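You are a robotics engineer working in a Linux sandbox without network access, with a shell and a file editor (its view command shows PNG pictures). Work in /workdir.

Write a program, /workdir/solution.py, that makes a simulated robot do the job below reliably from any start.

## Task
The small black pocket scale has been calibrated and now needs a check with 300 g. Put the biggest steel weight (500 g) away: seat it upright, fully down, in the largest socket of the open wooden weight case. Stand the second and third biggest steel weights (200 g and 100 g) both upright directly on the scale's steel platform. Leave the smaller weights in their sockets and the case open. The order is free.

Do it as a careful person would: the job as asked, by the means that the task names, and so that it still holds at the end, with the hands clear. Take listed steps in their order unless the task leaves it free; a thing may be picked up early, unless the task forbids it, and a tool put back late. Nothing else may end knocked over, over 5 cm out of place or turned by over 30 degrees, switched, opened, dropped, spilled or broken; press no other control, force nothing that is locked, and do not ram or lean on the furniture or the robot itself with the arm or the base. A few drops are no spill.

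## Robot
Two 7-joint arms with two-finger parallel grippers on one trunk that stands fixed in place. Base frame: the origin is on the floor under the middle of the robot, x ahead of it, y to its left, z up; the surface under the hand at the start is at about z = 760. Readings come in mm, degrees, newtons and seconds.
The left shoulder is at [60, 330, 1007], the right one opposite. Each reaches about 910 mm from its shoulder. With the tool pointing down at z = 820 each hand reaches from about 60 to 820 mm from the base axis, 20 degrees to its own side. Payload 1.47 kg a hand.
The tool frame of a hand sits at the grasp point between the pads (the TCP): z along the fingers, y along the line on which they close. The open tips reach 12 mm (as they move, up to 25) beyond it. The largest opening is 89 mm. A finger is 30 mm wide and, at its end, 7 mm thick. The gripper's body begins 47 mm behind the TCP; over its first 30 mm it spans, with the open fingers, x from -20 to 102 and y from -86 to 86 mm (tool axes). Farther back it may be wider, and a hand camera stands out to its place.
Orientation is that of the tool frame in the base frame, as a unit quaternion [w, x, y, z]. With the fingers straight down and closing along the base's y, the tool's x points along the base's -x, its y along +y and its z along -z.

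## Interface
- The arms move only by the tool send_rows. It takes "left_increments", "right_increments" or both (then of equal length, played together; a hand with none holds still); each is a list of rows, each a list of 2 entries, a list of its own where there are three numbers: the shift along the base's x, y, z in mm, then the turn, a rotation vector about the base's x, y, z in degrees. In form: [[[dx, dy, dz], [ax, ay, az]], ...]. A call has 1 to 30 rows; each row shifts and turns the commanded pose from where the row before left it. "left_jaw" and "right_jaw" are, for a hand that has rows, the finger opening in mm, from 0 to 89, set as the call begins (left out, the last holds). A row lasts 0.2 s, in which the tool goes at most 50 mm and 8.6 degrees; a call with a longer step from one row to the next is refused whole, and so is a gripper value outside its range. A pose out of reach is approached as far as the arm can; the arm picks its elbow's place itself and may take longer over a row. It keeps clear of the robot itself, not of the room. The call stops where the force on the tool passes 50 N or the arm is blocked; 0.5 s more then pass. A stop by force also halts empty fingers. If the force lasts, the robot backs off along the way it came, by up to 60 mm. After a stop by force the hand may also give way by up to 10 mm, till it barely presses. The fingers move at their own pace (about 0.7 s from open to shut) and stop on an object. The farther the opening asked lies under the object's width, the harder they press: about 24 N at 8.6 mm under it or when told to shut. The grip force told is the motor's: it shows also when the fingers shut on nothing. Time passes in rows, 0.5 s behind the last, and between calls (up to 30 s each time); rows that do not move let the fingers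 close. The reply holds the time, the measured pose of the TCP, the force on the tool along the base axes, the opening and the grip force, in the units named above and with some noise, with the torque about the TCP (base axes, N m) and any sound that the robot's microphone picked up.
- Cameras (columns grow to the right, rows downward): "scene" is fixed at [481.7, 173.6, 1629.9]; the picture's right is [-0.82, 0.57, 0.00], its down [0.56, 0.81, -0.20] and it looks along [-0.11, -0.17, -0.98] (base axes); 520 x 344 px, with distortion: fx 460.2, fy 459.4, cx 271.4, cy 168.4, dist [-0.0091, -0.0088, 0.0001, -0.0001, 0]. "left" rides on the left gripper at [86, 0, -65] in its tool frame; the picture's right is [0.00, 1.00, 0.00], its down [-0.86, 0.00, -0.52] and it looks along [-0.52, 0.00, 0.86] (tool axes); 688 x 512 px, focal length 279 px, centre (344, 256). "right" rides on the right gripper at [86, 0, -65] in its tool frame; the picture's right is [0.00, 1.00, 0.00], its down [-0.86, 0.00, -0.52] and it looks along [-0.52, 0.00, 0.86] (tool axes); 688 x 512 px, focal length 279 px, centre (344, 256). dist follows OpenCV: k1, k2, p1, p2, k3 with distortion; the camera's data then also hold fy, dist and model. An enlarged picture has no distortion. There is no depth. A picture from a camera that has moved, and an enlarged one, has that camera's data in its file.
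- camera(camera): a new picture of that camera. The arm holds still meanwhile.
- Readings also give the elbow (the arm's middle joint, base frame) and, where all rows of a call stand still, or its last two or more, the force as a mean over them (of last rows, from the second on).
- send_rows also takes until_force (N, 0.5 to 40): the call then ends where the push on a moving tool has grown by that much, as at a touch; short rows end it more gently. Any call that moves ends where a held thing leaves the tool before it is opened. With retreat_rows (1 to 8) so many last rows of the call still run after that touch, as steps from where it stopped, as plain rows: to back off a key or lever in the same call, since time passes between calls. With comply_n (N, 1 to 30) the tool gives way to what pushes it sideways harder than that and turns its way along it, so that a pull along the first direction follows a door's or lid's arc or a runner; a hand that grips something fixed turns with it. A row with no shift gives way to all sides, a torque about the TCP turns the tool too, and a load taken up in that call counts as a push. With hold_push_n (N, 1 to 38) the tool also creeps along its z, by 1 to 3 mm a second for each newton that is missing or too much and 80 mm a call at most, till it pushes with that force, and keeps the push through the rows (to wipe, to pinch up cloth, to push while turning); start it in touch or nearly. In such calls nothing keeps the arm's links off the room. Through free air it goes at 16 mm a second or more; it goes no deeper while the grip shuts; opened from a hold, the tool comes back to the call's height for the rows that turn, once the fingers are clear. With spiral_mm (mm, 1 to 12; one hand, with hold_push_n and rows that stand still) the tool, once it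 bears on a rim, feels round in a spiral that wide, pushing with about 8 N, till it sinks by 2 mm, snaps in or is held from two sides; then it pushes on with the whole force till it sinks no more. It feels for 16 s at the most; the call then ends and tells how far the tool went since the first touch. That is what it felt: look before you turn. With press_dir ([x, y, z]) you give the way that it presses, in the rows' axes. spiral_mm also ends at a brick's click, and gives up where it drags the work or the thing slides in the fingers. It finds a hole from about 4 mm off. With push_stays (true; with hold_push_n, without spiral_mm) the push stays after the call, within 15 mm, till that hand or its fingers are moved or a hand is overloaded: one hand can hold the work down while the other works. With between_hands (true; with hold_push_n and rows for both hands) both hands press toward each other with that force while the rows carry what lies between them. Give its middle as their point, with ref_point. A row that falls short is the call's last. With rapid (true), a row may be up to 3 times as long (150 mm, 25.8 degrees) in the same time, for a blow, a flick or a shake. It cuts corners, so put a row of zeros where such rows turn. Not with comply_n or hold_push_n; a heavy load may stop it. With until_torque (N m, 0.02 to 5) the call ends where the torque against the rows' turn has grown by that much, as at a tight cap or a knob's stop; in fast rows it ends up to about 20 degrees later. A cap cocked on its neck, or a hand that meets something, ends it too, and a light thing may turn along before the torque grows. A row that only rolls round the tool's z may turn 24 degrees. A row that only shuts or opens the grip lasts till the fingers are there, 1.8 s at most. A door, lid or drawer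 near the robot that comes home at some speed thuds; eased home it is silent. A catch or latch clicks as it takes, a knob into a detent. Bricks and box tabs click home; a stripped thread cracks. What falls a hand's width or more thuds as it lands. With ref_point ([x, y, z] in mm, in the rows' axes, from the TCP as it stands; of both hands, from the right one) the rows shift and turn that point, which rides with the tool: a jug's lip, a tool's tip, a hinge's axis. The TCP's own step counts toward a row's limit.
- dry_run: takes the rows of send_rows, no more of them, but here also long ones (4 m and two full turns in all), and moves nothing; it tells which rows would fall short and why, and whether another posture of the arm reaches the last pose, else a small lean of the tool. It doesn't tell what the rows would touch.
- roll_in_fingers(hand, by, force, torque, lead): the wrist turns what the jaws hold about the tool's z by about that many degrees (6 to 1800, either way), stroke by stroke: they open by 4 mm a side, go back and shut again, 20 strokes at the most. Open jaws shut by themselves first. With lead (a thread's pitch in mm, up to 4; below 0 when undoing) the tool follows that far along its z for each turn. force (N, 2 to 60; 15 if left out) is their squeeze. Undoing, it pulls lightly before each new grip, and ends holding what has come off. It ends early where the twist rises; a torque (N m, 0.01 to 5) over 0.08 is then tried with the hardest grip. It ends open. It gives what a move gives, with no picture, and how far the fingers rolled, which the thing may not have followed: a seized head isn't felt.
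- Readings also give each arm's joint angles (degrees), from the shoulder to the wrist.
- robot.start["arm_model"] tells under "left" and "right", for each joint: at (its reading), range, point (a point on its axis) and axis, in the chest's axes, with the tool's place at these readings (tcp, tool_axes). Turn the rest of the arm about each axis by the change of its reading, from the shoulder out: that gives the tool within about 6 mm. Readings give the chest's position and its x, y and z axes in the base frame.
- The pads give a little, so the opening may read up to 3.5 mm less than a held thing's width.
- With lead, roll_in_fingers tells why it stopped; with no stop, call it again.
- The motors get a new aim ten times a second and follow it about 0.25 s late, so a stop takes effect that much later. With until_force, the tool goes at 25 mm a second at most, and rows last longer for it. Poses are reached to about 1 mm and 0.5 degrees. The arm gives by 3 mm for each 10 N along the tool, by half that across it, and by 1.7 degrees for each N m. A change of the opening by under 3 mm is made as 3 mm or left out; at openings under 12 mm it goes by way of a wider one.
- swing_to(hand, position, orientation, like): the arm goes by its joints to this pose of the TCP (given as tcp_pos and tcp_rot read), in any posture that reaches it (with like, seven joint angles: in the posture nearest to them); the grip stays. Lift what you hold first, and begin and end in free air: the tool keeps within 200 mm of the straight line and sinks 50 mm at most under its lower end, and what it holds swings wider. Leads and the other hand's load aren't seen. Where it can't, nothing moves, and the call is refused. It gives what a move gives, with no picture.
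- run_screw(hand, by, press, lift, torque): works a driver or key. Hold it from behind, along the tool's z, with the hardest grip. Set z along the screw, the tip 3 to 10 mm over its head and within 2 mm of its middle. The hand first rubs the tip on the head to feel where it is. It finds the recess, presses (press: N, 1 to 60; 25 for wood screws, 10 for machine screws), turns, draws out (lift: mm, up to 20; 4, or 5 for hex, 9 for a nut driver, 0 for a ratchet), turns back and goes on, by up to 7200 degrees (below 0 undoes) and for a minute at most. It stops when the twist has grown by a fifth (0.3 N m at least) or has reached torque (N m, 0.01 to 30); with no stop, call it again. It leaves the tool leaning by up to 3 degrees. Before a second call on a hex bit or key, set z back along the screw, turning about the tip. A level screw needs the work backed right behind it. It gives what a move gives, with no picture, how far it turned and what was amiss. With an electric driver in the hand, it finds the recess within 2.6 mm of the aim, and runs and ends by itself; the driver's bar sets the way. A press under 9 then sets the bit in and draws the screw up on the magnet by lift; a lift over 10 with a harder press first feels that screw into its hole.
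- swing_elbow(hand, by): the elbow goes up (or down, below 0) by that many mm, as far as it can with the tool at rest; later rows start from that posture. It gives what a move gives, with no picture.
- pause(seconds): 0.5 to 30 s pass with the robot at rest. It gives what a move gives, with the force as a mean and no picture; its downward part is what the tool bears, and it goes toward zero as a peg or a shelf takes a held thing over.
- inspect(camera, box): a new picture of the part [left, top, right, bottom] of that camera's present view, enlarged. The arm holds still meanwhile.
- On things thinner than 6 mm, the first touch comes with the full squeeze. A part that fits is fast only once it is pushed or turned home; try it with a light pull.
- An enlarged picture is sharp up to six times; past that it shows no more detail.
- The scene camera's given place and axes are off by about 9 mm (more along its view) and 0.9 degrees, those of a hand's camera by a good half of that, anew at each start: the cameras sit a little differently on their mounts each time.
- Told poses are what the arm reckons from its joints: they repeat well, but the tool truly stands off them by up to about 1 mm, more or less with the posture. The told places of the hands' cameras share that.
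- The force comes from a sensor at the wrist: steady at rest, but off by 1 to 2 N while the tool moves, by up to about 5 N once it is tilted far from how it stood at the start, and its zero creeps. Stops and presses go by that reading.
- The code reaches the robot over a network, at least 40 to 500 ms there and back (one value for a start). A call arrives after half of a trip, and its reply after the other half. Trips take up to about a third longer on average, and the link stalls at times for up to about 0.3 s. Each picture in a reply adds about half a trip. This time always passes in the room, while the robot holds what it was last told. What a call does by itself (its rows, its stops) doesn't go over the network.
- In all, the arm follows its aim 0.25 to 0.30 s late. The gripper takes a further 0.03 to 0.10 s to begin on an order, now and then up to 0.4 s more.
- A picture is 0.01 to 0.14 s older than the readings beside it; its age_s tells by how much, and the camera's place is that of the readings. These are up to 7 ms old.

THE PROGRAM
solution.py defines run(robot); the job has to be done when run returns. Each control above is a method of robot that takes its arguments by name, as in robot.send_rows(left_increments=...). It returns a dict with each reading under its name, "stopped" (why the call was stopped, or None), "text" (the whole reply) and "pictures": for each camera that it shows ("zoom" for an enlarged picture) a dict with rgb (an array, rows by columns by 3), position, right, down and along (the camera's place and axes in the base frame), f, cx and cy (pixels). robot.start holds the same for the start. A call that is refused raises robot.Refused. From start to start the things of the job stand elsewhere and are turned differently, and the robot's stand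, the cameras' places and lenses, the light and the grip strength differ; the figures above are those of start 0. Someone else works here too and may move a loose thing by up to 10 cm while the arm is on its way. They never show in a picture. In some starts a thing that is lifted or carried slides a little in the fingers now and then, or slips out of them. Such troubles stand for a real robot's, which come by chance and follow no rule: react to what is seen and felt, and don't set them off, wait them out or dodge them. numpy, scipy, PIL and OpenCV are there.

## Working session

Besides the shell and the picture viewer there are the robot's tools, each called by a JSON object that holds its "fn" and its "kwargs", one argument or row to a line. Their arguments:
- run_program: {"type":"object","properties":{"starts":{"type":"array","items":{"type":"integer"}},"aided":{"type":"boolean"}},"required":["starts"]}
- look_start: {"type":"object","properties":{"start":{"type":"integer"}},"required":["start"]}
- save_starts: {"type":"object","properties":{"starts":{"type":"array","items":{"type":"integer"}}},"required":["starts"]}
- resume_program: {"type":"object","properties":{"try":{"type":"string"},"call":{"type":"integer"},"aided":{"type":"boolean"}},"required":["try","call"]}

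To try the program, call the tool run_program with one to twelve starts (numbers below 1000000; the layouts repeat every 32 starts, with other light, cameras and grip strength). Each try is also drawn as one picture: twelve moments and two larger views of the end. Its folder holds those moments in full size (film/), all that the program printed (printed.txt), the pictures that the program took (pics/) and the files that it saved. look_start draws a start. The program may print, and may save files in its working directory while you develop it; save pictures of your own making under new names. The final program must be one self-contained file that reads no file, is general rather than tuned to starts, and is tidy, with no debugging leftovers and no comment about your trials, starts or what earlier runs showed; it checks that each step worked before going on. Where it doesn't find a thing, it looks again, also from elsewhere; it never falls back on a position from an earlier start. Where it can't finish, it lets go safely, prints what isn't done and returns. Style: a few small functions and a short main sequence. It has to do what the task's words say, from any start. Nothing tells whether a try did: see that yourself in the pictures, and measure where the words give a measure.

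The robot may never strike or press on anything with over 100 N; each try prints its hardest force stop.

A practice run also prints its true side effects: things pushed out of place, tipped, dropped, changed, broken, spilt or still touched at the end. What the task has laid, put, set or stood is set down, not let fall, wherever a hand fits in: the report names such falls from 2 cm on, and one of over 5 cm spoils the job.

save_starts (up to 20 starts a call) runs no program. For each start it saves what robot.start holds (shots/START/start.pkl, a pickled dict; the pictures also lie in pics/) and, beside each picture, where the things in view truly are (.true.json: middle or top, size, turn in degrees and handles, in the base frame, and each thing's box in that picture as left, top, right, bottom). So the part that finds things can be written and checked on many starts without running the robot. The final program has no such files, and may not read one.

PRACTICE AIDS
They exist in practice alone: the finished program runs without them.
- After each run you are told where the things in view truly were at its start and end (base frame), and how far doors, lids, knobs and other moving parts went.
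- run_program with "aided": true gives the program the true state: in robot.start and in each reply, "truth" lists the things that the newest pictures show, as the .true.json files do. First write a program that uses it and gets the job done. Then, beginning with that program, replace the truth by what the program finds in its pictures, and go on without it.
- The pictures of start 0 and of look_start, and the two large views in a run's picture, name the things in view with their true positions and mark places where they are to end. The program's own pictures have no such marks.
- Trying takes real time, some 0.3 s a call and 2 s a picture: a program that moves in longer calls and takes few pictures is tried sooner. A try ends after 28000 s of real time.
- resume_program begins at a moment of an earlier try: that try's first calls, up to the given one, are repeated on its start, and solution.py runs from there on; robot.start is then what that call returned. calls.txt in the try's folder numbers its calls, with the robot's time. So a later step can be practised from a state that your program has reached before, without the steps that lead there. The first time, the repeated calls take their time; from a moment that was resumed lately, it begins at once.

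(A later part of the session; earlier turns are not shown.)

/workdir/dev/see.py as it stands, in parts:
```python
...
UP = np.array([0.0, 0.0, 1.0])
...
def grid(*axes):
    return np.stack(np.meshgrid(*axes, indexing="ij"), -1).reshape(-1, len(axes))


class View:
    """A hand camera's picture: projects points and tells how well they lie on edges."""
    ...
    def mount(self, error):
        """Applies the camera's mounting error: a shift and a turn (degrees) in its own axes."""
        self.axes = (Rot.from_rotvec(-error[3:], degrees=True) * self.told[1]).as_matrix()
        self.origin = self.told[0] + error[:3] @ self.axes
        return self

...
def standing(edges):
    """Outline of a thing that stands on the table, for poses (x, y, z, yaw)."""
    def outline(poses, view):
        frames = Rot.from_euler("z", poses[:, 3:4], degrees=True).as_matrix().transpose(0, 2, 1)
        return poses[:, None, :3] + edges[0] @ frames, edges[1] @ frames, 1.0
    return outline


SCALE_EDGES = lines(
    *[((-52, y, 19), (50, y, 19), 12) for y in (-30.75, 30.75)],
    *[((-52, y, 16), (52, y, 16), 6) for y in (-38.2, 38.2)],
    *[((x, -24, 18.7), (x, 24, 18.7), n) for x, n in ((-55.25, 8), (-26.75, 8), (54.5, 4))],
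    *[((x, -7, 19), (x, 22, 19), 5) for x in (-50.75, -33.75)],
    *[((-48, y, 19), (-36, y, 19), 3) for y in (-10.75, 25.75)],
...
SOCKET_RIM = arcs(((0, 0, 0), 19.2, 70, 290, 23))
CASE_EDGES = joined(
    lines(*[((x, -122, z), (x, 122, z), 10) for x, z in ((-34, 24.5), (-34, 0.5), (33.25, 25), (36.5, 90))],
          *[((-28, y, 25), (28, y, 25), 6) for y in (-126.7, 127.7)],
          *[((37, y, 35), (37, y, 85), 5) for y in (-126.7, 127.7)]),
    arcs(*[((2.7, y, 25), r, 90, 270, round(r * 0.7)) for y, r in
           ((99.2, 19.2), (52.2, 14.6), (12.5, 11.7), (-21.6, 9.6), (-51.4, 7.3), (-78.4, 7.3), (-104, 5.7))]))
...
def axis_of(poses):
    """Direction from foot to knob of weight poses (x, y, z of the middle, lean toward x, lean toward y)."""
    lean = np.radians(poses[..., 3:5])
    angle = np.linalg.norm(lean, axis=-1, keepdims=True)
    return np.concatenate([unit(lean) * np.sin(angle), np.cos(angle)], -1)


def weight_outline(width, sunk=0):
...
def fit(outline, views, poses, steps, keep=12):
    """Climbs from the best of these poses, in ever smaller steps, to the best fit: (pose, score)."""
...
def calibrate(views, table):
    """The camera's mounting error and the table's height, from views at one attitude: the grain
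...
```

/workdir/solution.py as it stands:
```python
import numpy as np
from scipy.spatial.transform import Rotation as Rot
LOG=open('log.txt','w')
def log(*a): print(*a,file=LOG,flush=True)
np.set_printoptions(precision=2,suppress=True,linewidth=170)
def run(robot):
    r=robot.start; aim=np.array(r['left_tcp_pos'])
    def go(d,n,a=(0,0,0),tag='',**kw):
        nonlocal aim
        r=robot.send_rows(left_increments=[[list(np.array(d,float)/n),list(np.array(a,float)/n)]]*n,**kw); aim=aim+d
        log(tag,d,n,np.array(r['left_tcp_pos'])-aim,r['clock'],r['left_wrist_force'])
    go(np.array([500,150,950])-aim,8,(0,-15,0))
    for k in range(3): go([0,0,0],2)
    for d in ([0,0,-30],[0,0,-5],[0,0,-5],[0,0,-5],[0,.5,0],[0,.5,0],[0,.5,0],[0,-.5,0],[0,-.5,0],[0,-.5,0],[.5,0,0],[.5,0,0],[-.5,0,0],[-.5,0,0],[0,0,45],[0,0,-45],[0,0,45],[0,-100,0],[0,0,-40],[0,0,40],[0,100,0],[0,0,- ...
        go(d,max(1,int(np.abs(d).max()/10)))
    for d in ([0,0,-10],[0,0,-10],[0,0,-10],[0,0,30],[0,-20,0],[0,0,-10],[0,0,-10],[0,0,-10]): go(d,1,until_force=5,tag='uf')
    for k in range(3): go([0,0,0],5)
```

```bash
cd /workdir/dev; cat > act.py <<'E'
DOWN = Rot.from_quat([0, 1, 0, 0])
Weight = namedtuple("Weight", "name width pinch held opening home goal")
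Place = namedtuple("Place", "thing foot sunk")
WEIGHTS = (
    Weight("500 g", 38, 36.0, 38.0, 54, Place("scale", (14, 0, 21), 0), Place("case", (2.5, 99.2, 6), 19)),
    Weight("200 g", 28, 41.0, 24.8, 30, Place("case", (2.5, 52.2, 6), 19), Place("scale", (32, 0, 21), 0)),
    Weight("100 g", 22, 29.5, 19.6, 27, Place("case", (2.5, 12.5, 8), 17), Place("scale", (-5, 0, 21), 0)))


class Trouble(Exception):
    """A step did not work."""


def attitude(yaw, pitch):
    """The fingers down and the hand leaning by pitch toward its camera's side."""
    return Rot.from_euler("yz", [-pitch, yaw], degrees=True) * DOWN


class Hand:
    def __init__(self, robot, side):
        self.robot, self.side, self.camera_error = robot, side, np.zeros(6)
        self.sign = 1 if side == "left" else -1
        self.note(robot.start)

    def note(self, reply):
        self.position, quaternion, self.opening = (
            np.array(reply[f"{self.side}_{key}"]) for key in ("tcp_pos", "tcp_rot", "grip_width"))
        self.rotation = Rot.from_quat(np.roll(quaternion, -1))
        self.aim = self.position, self.rotation
        return reply["stopped"]

    def send(self, rows, jaw=None, **options):
        if jaw is not None:
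            options[f"{self.side}_jaw"] = float(jaw)
        return self.note(self.robot.send_rows(**{f"{self.side}_increments": rows}, **options))

    def move(self, position, rotation=None, jaw=None, feel=None):
        """Goes straight to a pose. With feel it goes slowly, ends at a push of so many newtons
        and tells whether it met something."""
        rotation = rotation or self.aim[1]
        shift, turn = position - self.aim[0], (rotation * self.aim[1].inv()).as_rotvec(degrees=True)
        count = int(max(np.linalg.norm(shift) / (10 if feel else 35), np.linalg.norm(turn) / 7)) + 1
        row = [(shift / count).tolist(), (turn / count).tolist()]
        for done in range(0, count, 30):
            stopped = self.send([row] * min(30, count - done), jaw, **({"until_force": feel} if feel else {}))
            if stopped and feel and "left the tool" not in stopped:
                return True
            if stopped:
                raise Trouble(stopped)
        if np.linalg.norm(self.position - position) > 8:
            raise Trouble("the arm fell short")
        self.aim = position + (0 if feel else 0.3) * (self.position - position), rotation
        return False

    def set_jaw(self, jaw):
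        aim = self.aim
        self.send([[[0, 0, 0], [0, 0, 0]]] * 2, jaw)
        self.aim = aim

    def look(self):
        picture = self.robot.camera(camera=self.side)["pictures"][self.side]
        view = View(picture).mount(self.camera_error)
        view.tool = self.position, self.rotation, self.opening
        return view

    def stretch(self, position, rotation):
        """How far the wrist has to be from the shoulder."""
        along = rotation.apply(UP)
        wrist = position - 247 * along - [60, 330 * self.sign, 1007]
        return np.hypot(np.linalg.norm(np.cross(wrist, along)) - 76, wrist @ along)


class Thing:
    def __init__(self, name, edges, least):
        self.name, self.outline, self.least, self.pose = name, standing(edges), least, None

    def at(self, point):
        return self.pose[:3] + Rot.from_euler("z", self.pose[3], degrees=True).apply(point)

    def find(self, views, table, around, span):
        """Searches each view, within span of a point; keeps the best fit if it is good enough."""
        offsets = np.arange(-span, span + 1, 7.0)
        poses = grid(around[0] + offsets, around[1] + offsets, [table], np.arange(-180, 180, 9))
        pose, score = max((fit(self.outline, [v], poses, (6, 6, 0, 6), 40) for v in views), key=lambda f: f[1])
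        log("find", self.name, pose, score)
        if score > self.least:
            self.pose = pose
        return score > self.least


class Bench:
    def __init__(self, robot):
        self.table = 760.0
        self.things = {"scale": Thing("scale", SCALE_EDGES, 0.75), "case": Thing("case", CASE_EDGES, 0.5)}
        self.hands = [Hand(robot, side) for side in ("left", "right")]
        self.hand, self.pitch = None, 15

    def survey(self, hands, things):
        """Looks over the table from one place after another until all these things are found."""
        for x, y, height in (400, 230, 340), (400, 100, 300), (450, 350, 260), (300, 230, 300):
            views = []
            for hand in hands:
                hand.move(np.array([x, y * hand.sign, self.table + height]), attitude(0, 15), jaw=89)
                views.append(hand.look())
            things = [t for t in things if not t.find(views, self.table, (550, 0), 450)]
            if not things:
                return
        raise Trouble(f"the {things[0].name} is not to be seen")

    def get_ready(self):
        self.survey(self.hands, self.things.values())
        points = [self.foot(place) + 100 * UP for w in WEIGHTS for place in (w.home, w.goal)]
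        for self.pitch in 15, 20, 25, 30:
            stretch = [max(h.stretch(p, attitude(0, self.pitch)) for p in points) for h in self.hands]
            if min(stretch) < 625:
                break
        self.hand, other = self.hands[::1 if stretch[0] < stretch[1] else -1]
        other.move(np.array([300, 450 * other.sign, self.table + 340]), DOWN)
        middle, views = np.mean(points, 0), []
        for offset in (-150, 100 * self.hand.sign, 200), (-100, -40 * self.hand.sign, 150), (-80, 40 * self.hand.sign, 70):
            self.hand.move(middle + offset, attitude(0, self.pitch))
            views.append(self.hand.look())
        self.hand.camera_error, self.table, score, n = calibrate(views, self.table)
        log("calib", self.hand.side, self.pitch, self.hand.camera_error, self.table, score, n)
        scale = self.things["scale"]
        views = [v.mount(self.hand.camera_error) for v in views] + [self.hover(WEIGHTS[0].home)]
        scale.pose, score = fit(scale.outline, views[2:], scale.pose, (1.5, 1.5, 1.5, 1))
        log("table", scale.pose, score)
        self.table = scale.pose[2]

    def foot(self, place):
        return self.things[place.thing].at(place.foot)

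    def facing(self, place):
        return attitude(self.things[place.thing].pose[3], self.pitch)

    def hover(self, place):
        """Goes over a place and finds its thing anew, following it if it has been moved."""
        thing, hand = self.things[place.thing], self.hand
        for _ in range(4):
            before = self.foot(place)
            high = self.table + 165
            if hand.position[2] < high - 5:
                hand.move(np.r_[hand.aim[0][:2], high])
            hand.move(np.r_[before[0] - 34, before[1], high], self.facing(place), jaw=70)
            view = hand.look()
            if not thing.find([view], self.table, thing.pose, 120):
                self.survey([hand], [thing])
            elif np.linalg.norm(self.foot(place) - before) < 25:
                return view
        raise Trouble(f"the {thing.name} is not to be found from close by")

    def seen_at(self, weight, place, views):
        middle = self.foot(place) + 0.87 * weight.width * UP
        around = np.arange(-12, 13, 2) if place.thing == "scale" else [-2, 0, 2]
        poses = grid(middle[0] + around, middle[1] + around, middle[2:], [0], [0])
        pose, score = fit(weight_outline(weight.width, place.sunk), views, poses, (1.5, 1.5, 0, 0, 0))
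        log("seen", weight.name, pose, pose[:3] - middle, score)
        return pose, score

    def pick(self, weight, place):
        hand, rotation = self.hand, self.facing(place)
        pose, score = self.seen_at(weight, place, [self.hover(place)])
        if score < 0.45:
            raise Trouble("not there")

        def over(pose, height):
            return pose[:3] + (height - 0.87 * weight.width + 10.4) * UP - 15 * rotation.apply(UP)
        hand.move(over(pose, 1.745 * weight.width + 12), rotation, jaw=weight.opening)
        pose, score = self.seen_at(weight, place, [hand.look()])
        if score < 0.5:
            raise Trouble("not there")
        hand.move(over(pose, 1.745 * weight.width + 5))
        if hand.move(over(pose, weight.pinch), feel=4):
            raise Trouble("fingers met something")
        hand.set_jaw(0)
        if abs(hand.opening - weight.held - 0.5) > 3:
            raise Trouble("wrong width")
        self.held = pose[:3] - hand.position
        if hand.move(hand.aim[0] + (self.table + 38 - pose[2] + 0.87 * weight.width) * UP, feel=12):
            raise Trouble("stuck")

    def held_pose(self, weight, view):
        middle = self.hand.position + self.held
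        around = np.arange(-6, 7, 2)
        poses = grid(middle[0] + around, middle[1:2], middle[2] - 3 + around, [0], [0])
        outline = weight_outline(weight.width)
        pose, score = fit(outline, [view], poses, (1.5, 1.5, 1.5, 2, 2))
        plain, s2 = fit(outline, [view], np.r_[middle, 0, 0], (1.5, 1.5, 0, 0, 0))
        log("held", weight.name, pose, pose[:3] - middle, score, "plain", plain[:3] - middle, s2)
        return pose

    def put(self, weight):
        hand, case, place = self.hand, self.things["case"], weight.goal
        thing = self.things[place.thing]
        way = [] if place.thing == "case" else [case.at((-50, v, 0)) for v in (weight.home.foot[1] + 10, 125)]
        for point in *way, self.foot(place):
            if hand.move(np.r_[(point - self.held)[:2], hand.aim[0][2]], feel=6):
                raise Trouble("met something on the way")
        for _ in range(3):
            view = hand.look()
            if not thing.find([view], self.table, thing.pose, 120):
                raise Trouble("goal gone")
            goal = self.foot(place)
            if place.sunk:
                rim, score = fit(standing(SOCKET_RIM), [view], np.r_[goal + place.sunk * UP, thing.pose[3]], (1, 1, 0, 0))
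                log("rim", rim[:2] - goal[:2], score)
                goal[:2] = rim[:2]
            pose = self.held_pose(weight, view)
            foot = pose[:3] - 0.87 * weight.width * axis_of(pose) - hand.position
            top = np.r_[(goal - foot)[:2], hand.position[2]]
            hand.move(top)
            load = weight.width ** 3 / 11000
            met = hand.move(goal - foot - 7 * UP, feel=load + 3)
            log("set", met, hand.position + foot - goal)
            if place.sunk and (hand.position + foot - goal)[2] > 3:
                hand.send([[[0, 0, 0], [0, 0, 0]]] * 3, hold_push_n=8, spiral_mm=4, press_dir=[0, 0, -1])
                log("spiral", hand.position + foot - goal)
            if (hand.position + foot - goal)[2] < 3:
                hand.set_jaw(hand.opening + 4.5)
                hand.move(hand.position + 45 * UP, feel=6)
                return
            hand.move(top)
        raise Trouble("does not go down")


def run(robot):
    bench = Bench(robot)
    bench.get_ready()
    for weight in WEIGHTS:
        try:
            bench.pick(weight, weight.home)
            bench.put(weight)
        except Trouble as trouble:
            log("TROUBLE", trouble)
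            hand = bench.hand
            hand.look()
            p = hand.position
            hand.move(np.r_[p[:2], bench.table + 165])
            for d in (-34, 0), (-60, 60), (-60, -60):
                hand.move(np.r_[p[:2] + d, bench.table + 165], jaw=89)
                hand.look()
            return
        bench.seen_at(weight, weight.goal, [bench.hover(weight.goal)])
E
cat > harness.py <<'E'


# ---- dev harness
import pickle, traceback, time
np.set_printoptions(precision=2, suppress=True, linewidth=200)
_LOG = open("log.txt", "w"); _SHOTS = []; _T = {}
def log(*a): print(*[round(float(x), 2) if isinstance(x, (float, np.floating)) else x for x in a], file=_LOG, flush=True)
def _truth(r):
    for t in r.get("truth") or []:
        c = np.array(t.get("centre", t.get("top"))); n = t["name"]
        if "twenty" in n or "key" in n or "dish" in n: continue
        if n not in _T and "weight" in n or n in _T and (np.abs(c - _T[n]["c"]).max() > 1.5 or abs(t.get("tilt", 0) - _T[n].get("tilt", 0)) > 1): log("      TRUE", n, c, t.get("yaw"), t.get("tilt"))
        t["c"] = c; _T[n] = t
class _Robot:
    def __init__(s, robot): s.robot, s.start, s.Refused, s.last = robot, robot.start, robot.Refused, robot.start; _truth(robot.start)
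    def __getattr__(s, name):
        def call(**kw):
            if "HOOK" in globals():
                r = HOOK(s, name, kw)
                if r is not None: return r
            try: r = getattr(s.robot, name)(**kw)
            except s.Refused as e: log("   REFUSED", name, str(e)[:200]); raise
            side = kw.get("hand") or kw.get("camera") or ("left" if "left_increments" in kw else "right")
            if name in ("camera", "inspect"):
                _truth(r); p = dict(list(r["pictures"].values())[0]); p["png"] = cv2.imencode(".png", p.pop("rgb"))[1]
                if side != "scene": p.update(tcp=np.array(s.last[side + "_tcp_pos"]), rot=np.roll(s.last[side + "_tcp_rot"], -1), width=s.last[side + "_grip_width"])
                p.update(tag=len(_SHOTS), side=side, truth={k: dict(v) for k, v in _T.items()}); _SHOTS.append(p); log("   look", p["tag"])
            elif name == "dry_run": log("   dry", r["text"][:200].replace("\n", " "))
            else:
                s.last = r; opt = {k: v for k, v in kw.items() if "incre" not in k and k != "hand"}
                log(f"   {r['clock']:6.1f} {name[:5]} {side[0]}", r[side + "_tcp_pos"], "F", r[side + "_wrist_force"], "w", r[side + "_grip_width"], opt or "", (r["stopped"] or "")[:75], r["text"][:300] if "spiral_mm" in kw else "")
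                _truth(r)
            return r
        return call
_run = run
def run(robot):
    try: _run(_Robot(robot))
    except Exception: log(traceback.format_exc()); print("CRASH")
    finally: pickle.dump(_SHOTS, open("shots.pkl", "wb"))
E
cat > build.sh <<'E'
cd /workdir/dev; (sed 's/^import itertools/import itertools\nfrom collections import namedtuple/' see.py; echo; echo; cat act.py harness.py $@) > ../solution.py
E
sh build.sh; python -c "import ast;ast.parse(open('../solution.py').read())"
```

```text
(no output)
```

{"fn": "run_program", "kwargs": {
  "starts": [0],
  "aided": true
}}

```text
start 0: the program ran to its end; ended at 123 s after 69 calls; force stops 0; side effects: none; picture: runs/011_start0/film.png
truly, at the start (base frame, mm): calibration weight middle [534.0, 196.0, 814.0], turned -90.0 degrees; five hundred gram socket top [523.0, 25.0, 766.0], turned -90.0 degrees; two hundred gram weight middle [523.0, -22.0, 790.0], turned -109.0 degrees; pocket scale platform top [534.0, 196.0, 781.0], turned -90.0 degrees; hundred gram weight middle [523.0, -62.0, 788.0], turned -98.0 degrees; tare key middle [471.0, 176.0, 780.0], slid to -0.0 (shut 0.0, open 1.0); mode key middle [478.0, 176.0, 780.0], slid to -0.0 (shut 0.0, open 1.0); power key middle [484.0, 176.0, 779.0], slid to -0.0 (shut 0.0, open 1.0); pocket scale middle [520.0, 196.0, 771.0], turned -90.0 degrees; case hook middle [481.0, -57.0, 775.0], turned to 70.0 degrees (shut 0.0, open 70.0); weight case lid middle [591.0, -74.0, 820.0], turned to 92.0 degrees (shut 0.0, open 92.0); fifty gram weight middle [523.0, -96.0, 787.0], turned -87.0 degrees; twenty gram weight middle [523.0, -125.0, 787.0], turned -76.0 degrees; weight case middle [520.0, -74.0, 773.0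], turned -90.0 degrees; twenty gram weight middle [523.0, -152.0, 787.0], turned -65.0 degrees; weighing dish middle [655.0, 325.0, 771.0], turned -90.0 degrees
truly, at the end (base frame, mm): calibration weight middle [524.0, 24.0, 799.0], turned -89.0 degrees; five hundred gram socket top [524.0, 24.0, 766.0], turned -90.0 degrees; two hundred gram weight middle [552.0, 195.0, 806.0], turned -109.0 degrees; pocket scale platform top [534.0, 196.0, 781.0], turned -90.0 degrees; hundred gram weight middle [514.0, 196.0, 801.0], turned -98.0 degrees; power key middle [484.0, 176.0, 779.0], slid to -0.0 (shut 0.0, open 1.0); mode key middle [478.0, 176.0, 779.0], slid to -0.0 (shut 0.0, open 1.0); tare key middle [471.0, 176.0, 779.0], slid to -0.0 (shut 0.0, open 1.0); pocket scale middle [520.0, 196.0, 771.0], turned -90.0 degrees; weighing dish middle [655.0, 325.0, 771.0], turned -90.0 degrees; case hook middle [482.0, -57.0, 775.0], turned to 70.0 degrees (shut 0.0, open 70.0); weight case lid middle [591.0, -75.0, 820.0], turned to 92.0 degrees (shut 0.0, open 92.0); weight case middle [521.0, -75.0, 773.0], turned -90.0 degrees; fifty gram weight middle [523.0, -96.0, 787.0], turned -87.0 degrees; small weighing dish middle [750.0, 325.0, 768.0], turned -90.0 degrees; twenty gram weight middle [523.0, -125.0, 787.0], turned -76.0 degrees
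truly, parts that move: tare key slides from 0 (shut) to 1 (open) mm: -0 at the start, -0 to -0 on the way, -0 at the end; mode key slides from 0 (shut) to 1 (open) mm: -0 at the start, -0 to -0 on the way, -0 at the end; power key slides from 0 (shut) to 1 (open) mm: -0 at the start, -0 to -0 on the way, -0 at the end; case hook turns from 0 (shut) to 70 (open) degrees: 70 at the start, 70 to 70 on the way, 70 at the end; weight case lid turns from 0 (shut) to 92 (open) degrees: 92 at the start, 92 to 92 on the way, 92 at the end; tester slider slides from 0 (shut) to 20 (open) mm: 0 at the start, 0 to 0 on the way, 0 at the end
```

```bash
cd /workdir; cat $(ls -d runs/* | tail -1)/log.txt | cut -c1-220
```

```text
      TRUE calibration weight [534. 196. 814.] -90.0 0
      TRUE two hundred gram weight [523. -22. 790.] -109.0 0
      TRUE hundred gram weight [523. -62. 788.] -98.0 0
      TRUE weight case lid [591. -74. 820.] None None
      TRUE fifty gram weight [523. -96. 787.] -87.0 0
      TRUE weight case [520. -74. 773.] -90.0 0
      1.2 send_ l [399.9, 229.9, 1099.9] F [-0.5, -0.4, 0.1] w 88.7 {'left_jaw': 89.0}  
      TRUE ten gram weight [ 523. -178.  787.] -54.0 0
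   look 0
      3.2 send_ r [399.9, -230.0, 1099.3] F [0.1, -0.1, 0.2] w 88.7 {'right_jaw': 89.0}  
   look 1
find scale [510.82 197.22 760.     0.12] 1.48
find case [510.35 -73.28 760.    -0.11] 0.97
     18.7 send_ r [299.8, -450.3, 1099.5] F [0.4, 0.3, -0.2] w 88.7   
     19.7 send_ l [368.9, 189.3, 1074.1] F [-0.5, 0.1, -0.1] w 88.7   
   look 2
     21.5 send_ l [419.4, 49.0, 1023.5] F [-0.3, 0.1, 0.1] w 88.7   
   look 3
     23.0 send_ l [438.5, 129.2, 943.5] F [-0.4, -0.2, -0.3] w 88.7   
   look 4
calib left 15 [-3.27  4.82  6.78 -0.38  0.2   0.04] 759.9 1.74 [247, 238, 199]
     25.1 send_ l [490.7, 197.4, 924.9] F [-0.2, -0.1, -0.3] w 70.0 {'left_jaw': 70.0}  
   look 5
find scale [520.79 195.7  759.9   -0.07] 1.44
table [520.65 195.66 760.58  -0.16] 1.41
     26.4 send_ l [500.7, 195.5, 925.8] F [-0.3, -0.1, 0.1] w 70.0 {'left_jaw': 70.0}  
   look 6
find scale [520.47 195.36 760.58  -0.24] 1.45
seen 500 g [534.23 195.44 814.64   0.     0.  ] [-0.23  0.14  0.  ] 0.99
     28.1 send_ l [530.4, 196.1, 884.9] F [-0.4, -0.2, -0.2] w 54.1 {'left_jaw': 54.0}  
   look 7
seen 500 g [533.82 195.54 814.64   0.     0.  ] [-0.65  0.24  0.  ] 1.06
     29.1 send_ l [529.4, 195.5, 877.9] F [-0.2, -0.1, 0.0] w 54.1   
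     31.1 send_ l [529.4, 195.7, 842.5] F [-0.2, 0.1, -0.2] w 54.1 {'until_force': 4}  
     32.5 send_ l [529.5, 195.6, 842.7] F [0.0, -0.2, -0.1] w 38.1 {'left_jaw': 0.0}  
     33.8 send_ l [529.4, 196.1, 859.4] F [-0.6, -0.1, -5.4] w 38.1 {'until_force': 12}  
      TRUE calibration weight [534. 196. 831.] -90.0 0
     41.2 send_ l [507.4, 26.3, 859.0] F [-0.1, 0.3, -5.0] w 38.1 {'until_force': 6}  
      TRUE calibration weight [512.  27. 831.] -90.0 0
   look 8
find case [520.14 -74.59 760.58   0.13] 0.61
rim [-0.21  1.31] 0.91
held 500 g [512.12  26.05 830.83  -0.82  -0.19] [ 0.4  -0.19 -0.11] 0.93 plain [ 0.28 -0.2   0.  ] 0.87
     42.7 send_ l [515.5, 25.6, 859.3] F [-0.5, -0.7, -5.1] w 38.1   
      TRUE calibration weight [520.  26. 831.] -90.0 0
     44.3 send_ l [517.6, 26.7, 847.1] F [0.9, -0.2, -4.7] w 38.1 {'until_force': 7.988363636363636} stopped in row 3 (left hand): the force on the tool changed by as much as w 
      TRUE calibration weight [522.  27. 819.] -90.0 1
set True [ 0.59  0.62 19.3 ]
     53.3 send_ l [520.7, 23.7, 827.4] F [0.0, -0.1, -2.7] w 38.1 {'hold_push_n': 8, 'spiral_mm': 4, 'press_dir': [0, 0, -1]} stopped in row 3 (left hand): it sank and bears again, or is held from two  clock: 53.3
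left_tcp_pos: [520.7, 23.7, 827.4]
left_tcp_rot: [0.115, 0.0, 0.993, -0.001]
left_wrist_force: [0.0, -0.1, -2.7]
left_mean force: [-0.4, 0.41, 1.66]
left_wrist_torque: [-0.05, -0.08, 0.01]
left_grip_width: 38.1
left_finger_force: 24.3
left_joint angles: [72.7, 25.5, -38.4, 118.9, 14.5, 3
      TRUE calibration weight [525.  24. 799.] -89.0 1
spiral [ 3.69 -2.38 -0.4 ]
     54.5 send_ l [520.8, 23.8, 827.6] F [-0.2, 0.9, 0.4] w 42.3 {'left_jaw': 42.6}  
     56.9 send_ l [520.8, 23.7, 872.1] F [-0.4, -0.2, -0.3] w 42.3 {'until_force': 6}  
     58.0 send_ l [520.9, 24.1, 925.3] F [-0.3, 0.1, -0.3] w 42.3   
     59.4 send_ l [488.9, 23.6, 925.5] F [-0.3, -0.1, -0.2] w 69.5 {'left_jaw': 70.0}  
   look 9
find case [520.91 -75.41 760.58  -0.22] 0.95
seen 500 g [524.79  23.37 799.64   0.     0.  ] [ 0.99 -0.42  0.  ] 0.72
     61.1 send_ l [489.6, -23.8, 925.4] F [-0.3, -0.1, -0.2] w 69.5 {'left_jaw': 70.0}  
   look 10
find case [520.74 -75.3  760.58  -0.23] 0.9
seen 200 g [522.99 -24.36 790.94   0.     0.  ] [-0.46 -1.25  0.  ] 0.66
     62.9 send_ l [519.6, -24.4, 852.4] F [-0.5, -0.4, -0.2] w 29.6 {'left_jaw': 30.0}  
   look 11
seen 200 g [522.61 -24.16 790.94   0.     0.  ] [-0.83 -1.05  0.  ] 0.87
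     63.9 send_ l [518.2, -23.5, 845.3] F [-0.5, 0.0, -0.3] w 29.6   
     65.0 send_ l [518.5, -24.1, 832.1] F [-0.4, -0.7, 0.3] w 29.2 {'until_force': 4}  
     66.2 send_ l [518.6, -24.0, 832.1] F [-0.2, 0.1, 0.2] w 24.8 {'left_jaw': 0.0}  
     68.1 send_ l [518.8, -24.3, 864.6] F [-0.5, -0.1, -2.2] w 24.8 {'until_force': 12}  
      TRUE two hundred gram weight [524. -24. 823.] -109.0 0
     70.8 send_ l [467.0, -13.0, 864.2] F [-0.3, -0.3, -2.2] w 24.8 {'until_force': 6}  
      TRUE two hundred gram weight [472. -13. 823.] -109.0 0
     74.0 send_ l [466.3, 49.9, 864.3] F [-0.4, 0.2, -2.0] w 24.8 {'until_force': 6}  
      TRUE two hundred gram weight [471.  50. 823.] -109.0 0
     81.2 send_ l [548.3, 194.3, 864.3] F [-0.4, 0.0, -2.0] w 24.8 {'until_force': 6}  
      TRUE two hundred gram weight [553. 195. 823.] -109.0 0
   look 12
find scale [520.45 195.52 760.58  -0.08] 1.2
held 200 g [553.76 194.22 822.91   0.02  -0.37] [ 1.45  0.08 -0.24] 0.95 plain [1.16 0.   0.  ] 0.92
     82.6 send_ l [547.2, 194.8, 863.9] F [-0.5, -0.1, -2.0] w 24.8   
     84.4 send_ l [547.4, 194.6, 846.9] F [0.1, -0.1, -0.5] w 24.8 {'until_force': 4.995636363636364} stopped in row 3 (left hand): the force on the tool changed by as much as w 
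      TRUE two hundred gram weight [553. 195. 806.] -109.0 0
set True [ 0.4  -0.79 -0.43]
     85.7 send_ l [547.3, 194.7, 846.9] F [-0.3, -0.1, -0.1] w 29.2 {'left_jaw': 29.3}  
     88.0 send_ l [547.2, 195.6, 892.1] F [-0.4, 0.0, -0.3] w 29.2 {'until_force': 6}  
     88.9 send_ l [546.6, 194.7, 925.2] F [-0.6, 0.2, -0.5] w 29.2   
     90.2 send_ l [518.7, 195.8, 925.6] F [-0.3, 0.0, -0.5] w 69.2 {'left_jaw': 70.0}  
   look 13
find scale [520.76 195.44 760.58  -0.02] 1.43
seen 200 g [552.5  194.67 805.94   0.     0.  ] [-0.26 -0.76  0.  ] 0.81
     93.0 send_ l [489.1, -63.1, 925.7] F [-0.3, 0.0, 0.0] w 69.2 {'left_jaw': 70.0}  
   look 14
find case [520.75 -75.73 760.58  -0.39] 0.96
seen 100 g [523.23 -62.58 787.72   0.     0.  ] [-0.11  0.67  0.  ] 0.64
     94.9 send_ l [519.1, -62.9, 843.9] F [0.0, 0.0, -0.1] w 27.2 {'left_jaw': 27.0}  
   look 15
seen 100 g [523.28 -62.24 787.72   0.     0.  ] [-0.06  1.01  0.  ] 0.85
     95.9 send_ l [519.1, -62.2, 836.8] F [-0.4, 0.0, -0.5] w 27.2   
     97.0 send_ l [518.7, -62.4, 822.5] F [-0.4, 0.0, -0.2] w 27.2 {'until_force': 4}  
     98.2 send_ l [519.1, -62.9, 823.9] F [-0.3, -0.3, 2.1] w 19.6 {'left_jaw': 0.0}  
    100.0 send_ l [518.7, -61.8, 853.5] F [-0.3, -0.3, -1.3] w 19.6 {'until_force': 12}  
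      TRUE hundred gram weight [524. -62. 817.] -98.0 0
    102.8 send_ l [465.7, -53.5, 853.2] F [-0.5, 0.1, -1.4] w 19.6 {'until_force': 6}  
      TRUE hundred gram weight [471. -53. 817.] -98.0 0
    107.5 send_ l [466.9, 49.0, 852.7] F [-0.1, -0.2, -1.5] w 19.6 {'until_force': 6}  
      TRUE hundred gram weight [472.  49. 817.] -98.0 0
    114.2 send_ l [511.5, 194.5, 852.5] F [-0.4, 0.1, -1.4] w 19.6 {'until_force': 6}  
      TRUE hundred gram weight [517. 195. 817.] -98.0 1
   look 16
find scale [520.99 195.26 760.58  -0.06] 1.35
held 100 g [518.77 193.54 815.84   0.52   0.44] [ 3.09 -1.62 -0.48] 0.83 plain [ 2.54 -1.5   0.  ] 0.81
    115.6 send_ l [509.2, 196.0, 852.8] F [-0.1, 0.1, -1.3] w 19.6   
      TRUE hundred gram weight [514. 196. 817.] -98.0 1
    117.2 send_ l [509.5, 196.1, 836.4] F [0.0, 0.4, -0.1] w 19.6 {'until_force': 3.968} stopped in row 3 (left hand): the force on the tool changed by as much as w 
      TRUE hundred gram weight [515. 196. 801.] -98.0 0
set True [ 0.6  -0.27 -0.98]
    118.4 send_ l [509.2, 195.8, 836.4] F [-0.3, 0.2, -0.1] w 24.0 {'left_jaw': 24.1}  
    120.8 send_ l [509.0, 195.1, 881.4] F [-0.2, 0.4, -0.3] w 24.0 {'until_force': 6}  
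    121.8 send_ l [508.2, 195.7, 926.1] F [-0.2, 0.3, -0.2] w 24.0   
    123.2 send_ l [482.1, 194.5, 925.9] F [-0.2, -0.1, -0.1] w 70.4 {'left_jaw': 70.0}  
   look 17
find scale [520.39 195.5  760.58  -0.08] 1.55
seen 100 g [514.18 195.54 800.72   0.     0.  ] [-1.21  0.03  0.  ] 0.84
```

```bash
cd /workdir/dev; python - <<'E'
s=open('act.py').read()
s=s.replace('''        views = [v.mount(self.hand.camera_error) for v in views] + [self.hover(WEIGHTS[0].home)]
''','''        views = [v.mount(self.hand.camera_error) for v in views]
        case = self.things["case"]
        case.find(views[1:], self.table, case.pose, 120)
        views.append(self.hover(WEIGHTS[0].home))
''')
s=s.replace('''            hand.move(top)
            load''','''            far = np.linalg.norm(top - hand.position) > 3
            hand.move(top)
            if far:
                continue
            load''').replace("for _ in range(3):\n            view = hand.look()","for _ in range(5):\n            view = hand.look()")
open('act.py','w').write(s)
E
sh build.sh
cat > rep.py <<'E'
import sys,glob,re
for d in sorted(glob.glob(f'/workdir/runs/{sys.argv[1]}_*'),key=lambda d:int(d.split('start')[1])):
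    L=open(d+'/log.txt').read().splitlines(); print('==',d.split('/')[-1])
    for l in L:
        if re.search(sys.argv[2] if len(sys.argv)>2 else r'^(calib|table|set|spiral|TROUBLE|held|Trace|\w+Error)|REFUSED',l): print('  ',l[:170])
E
```

```text
(no output)
```

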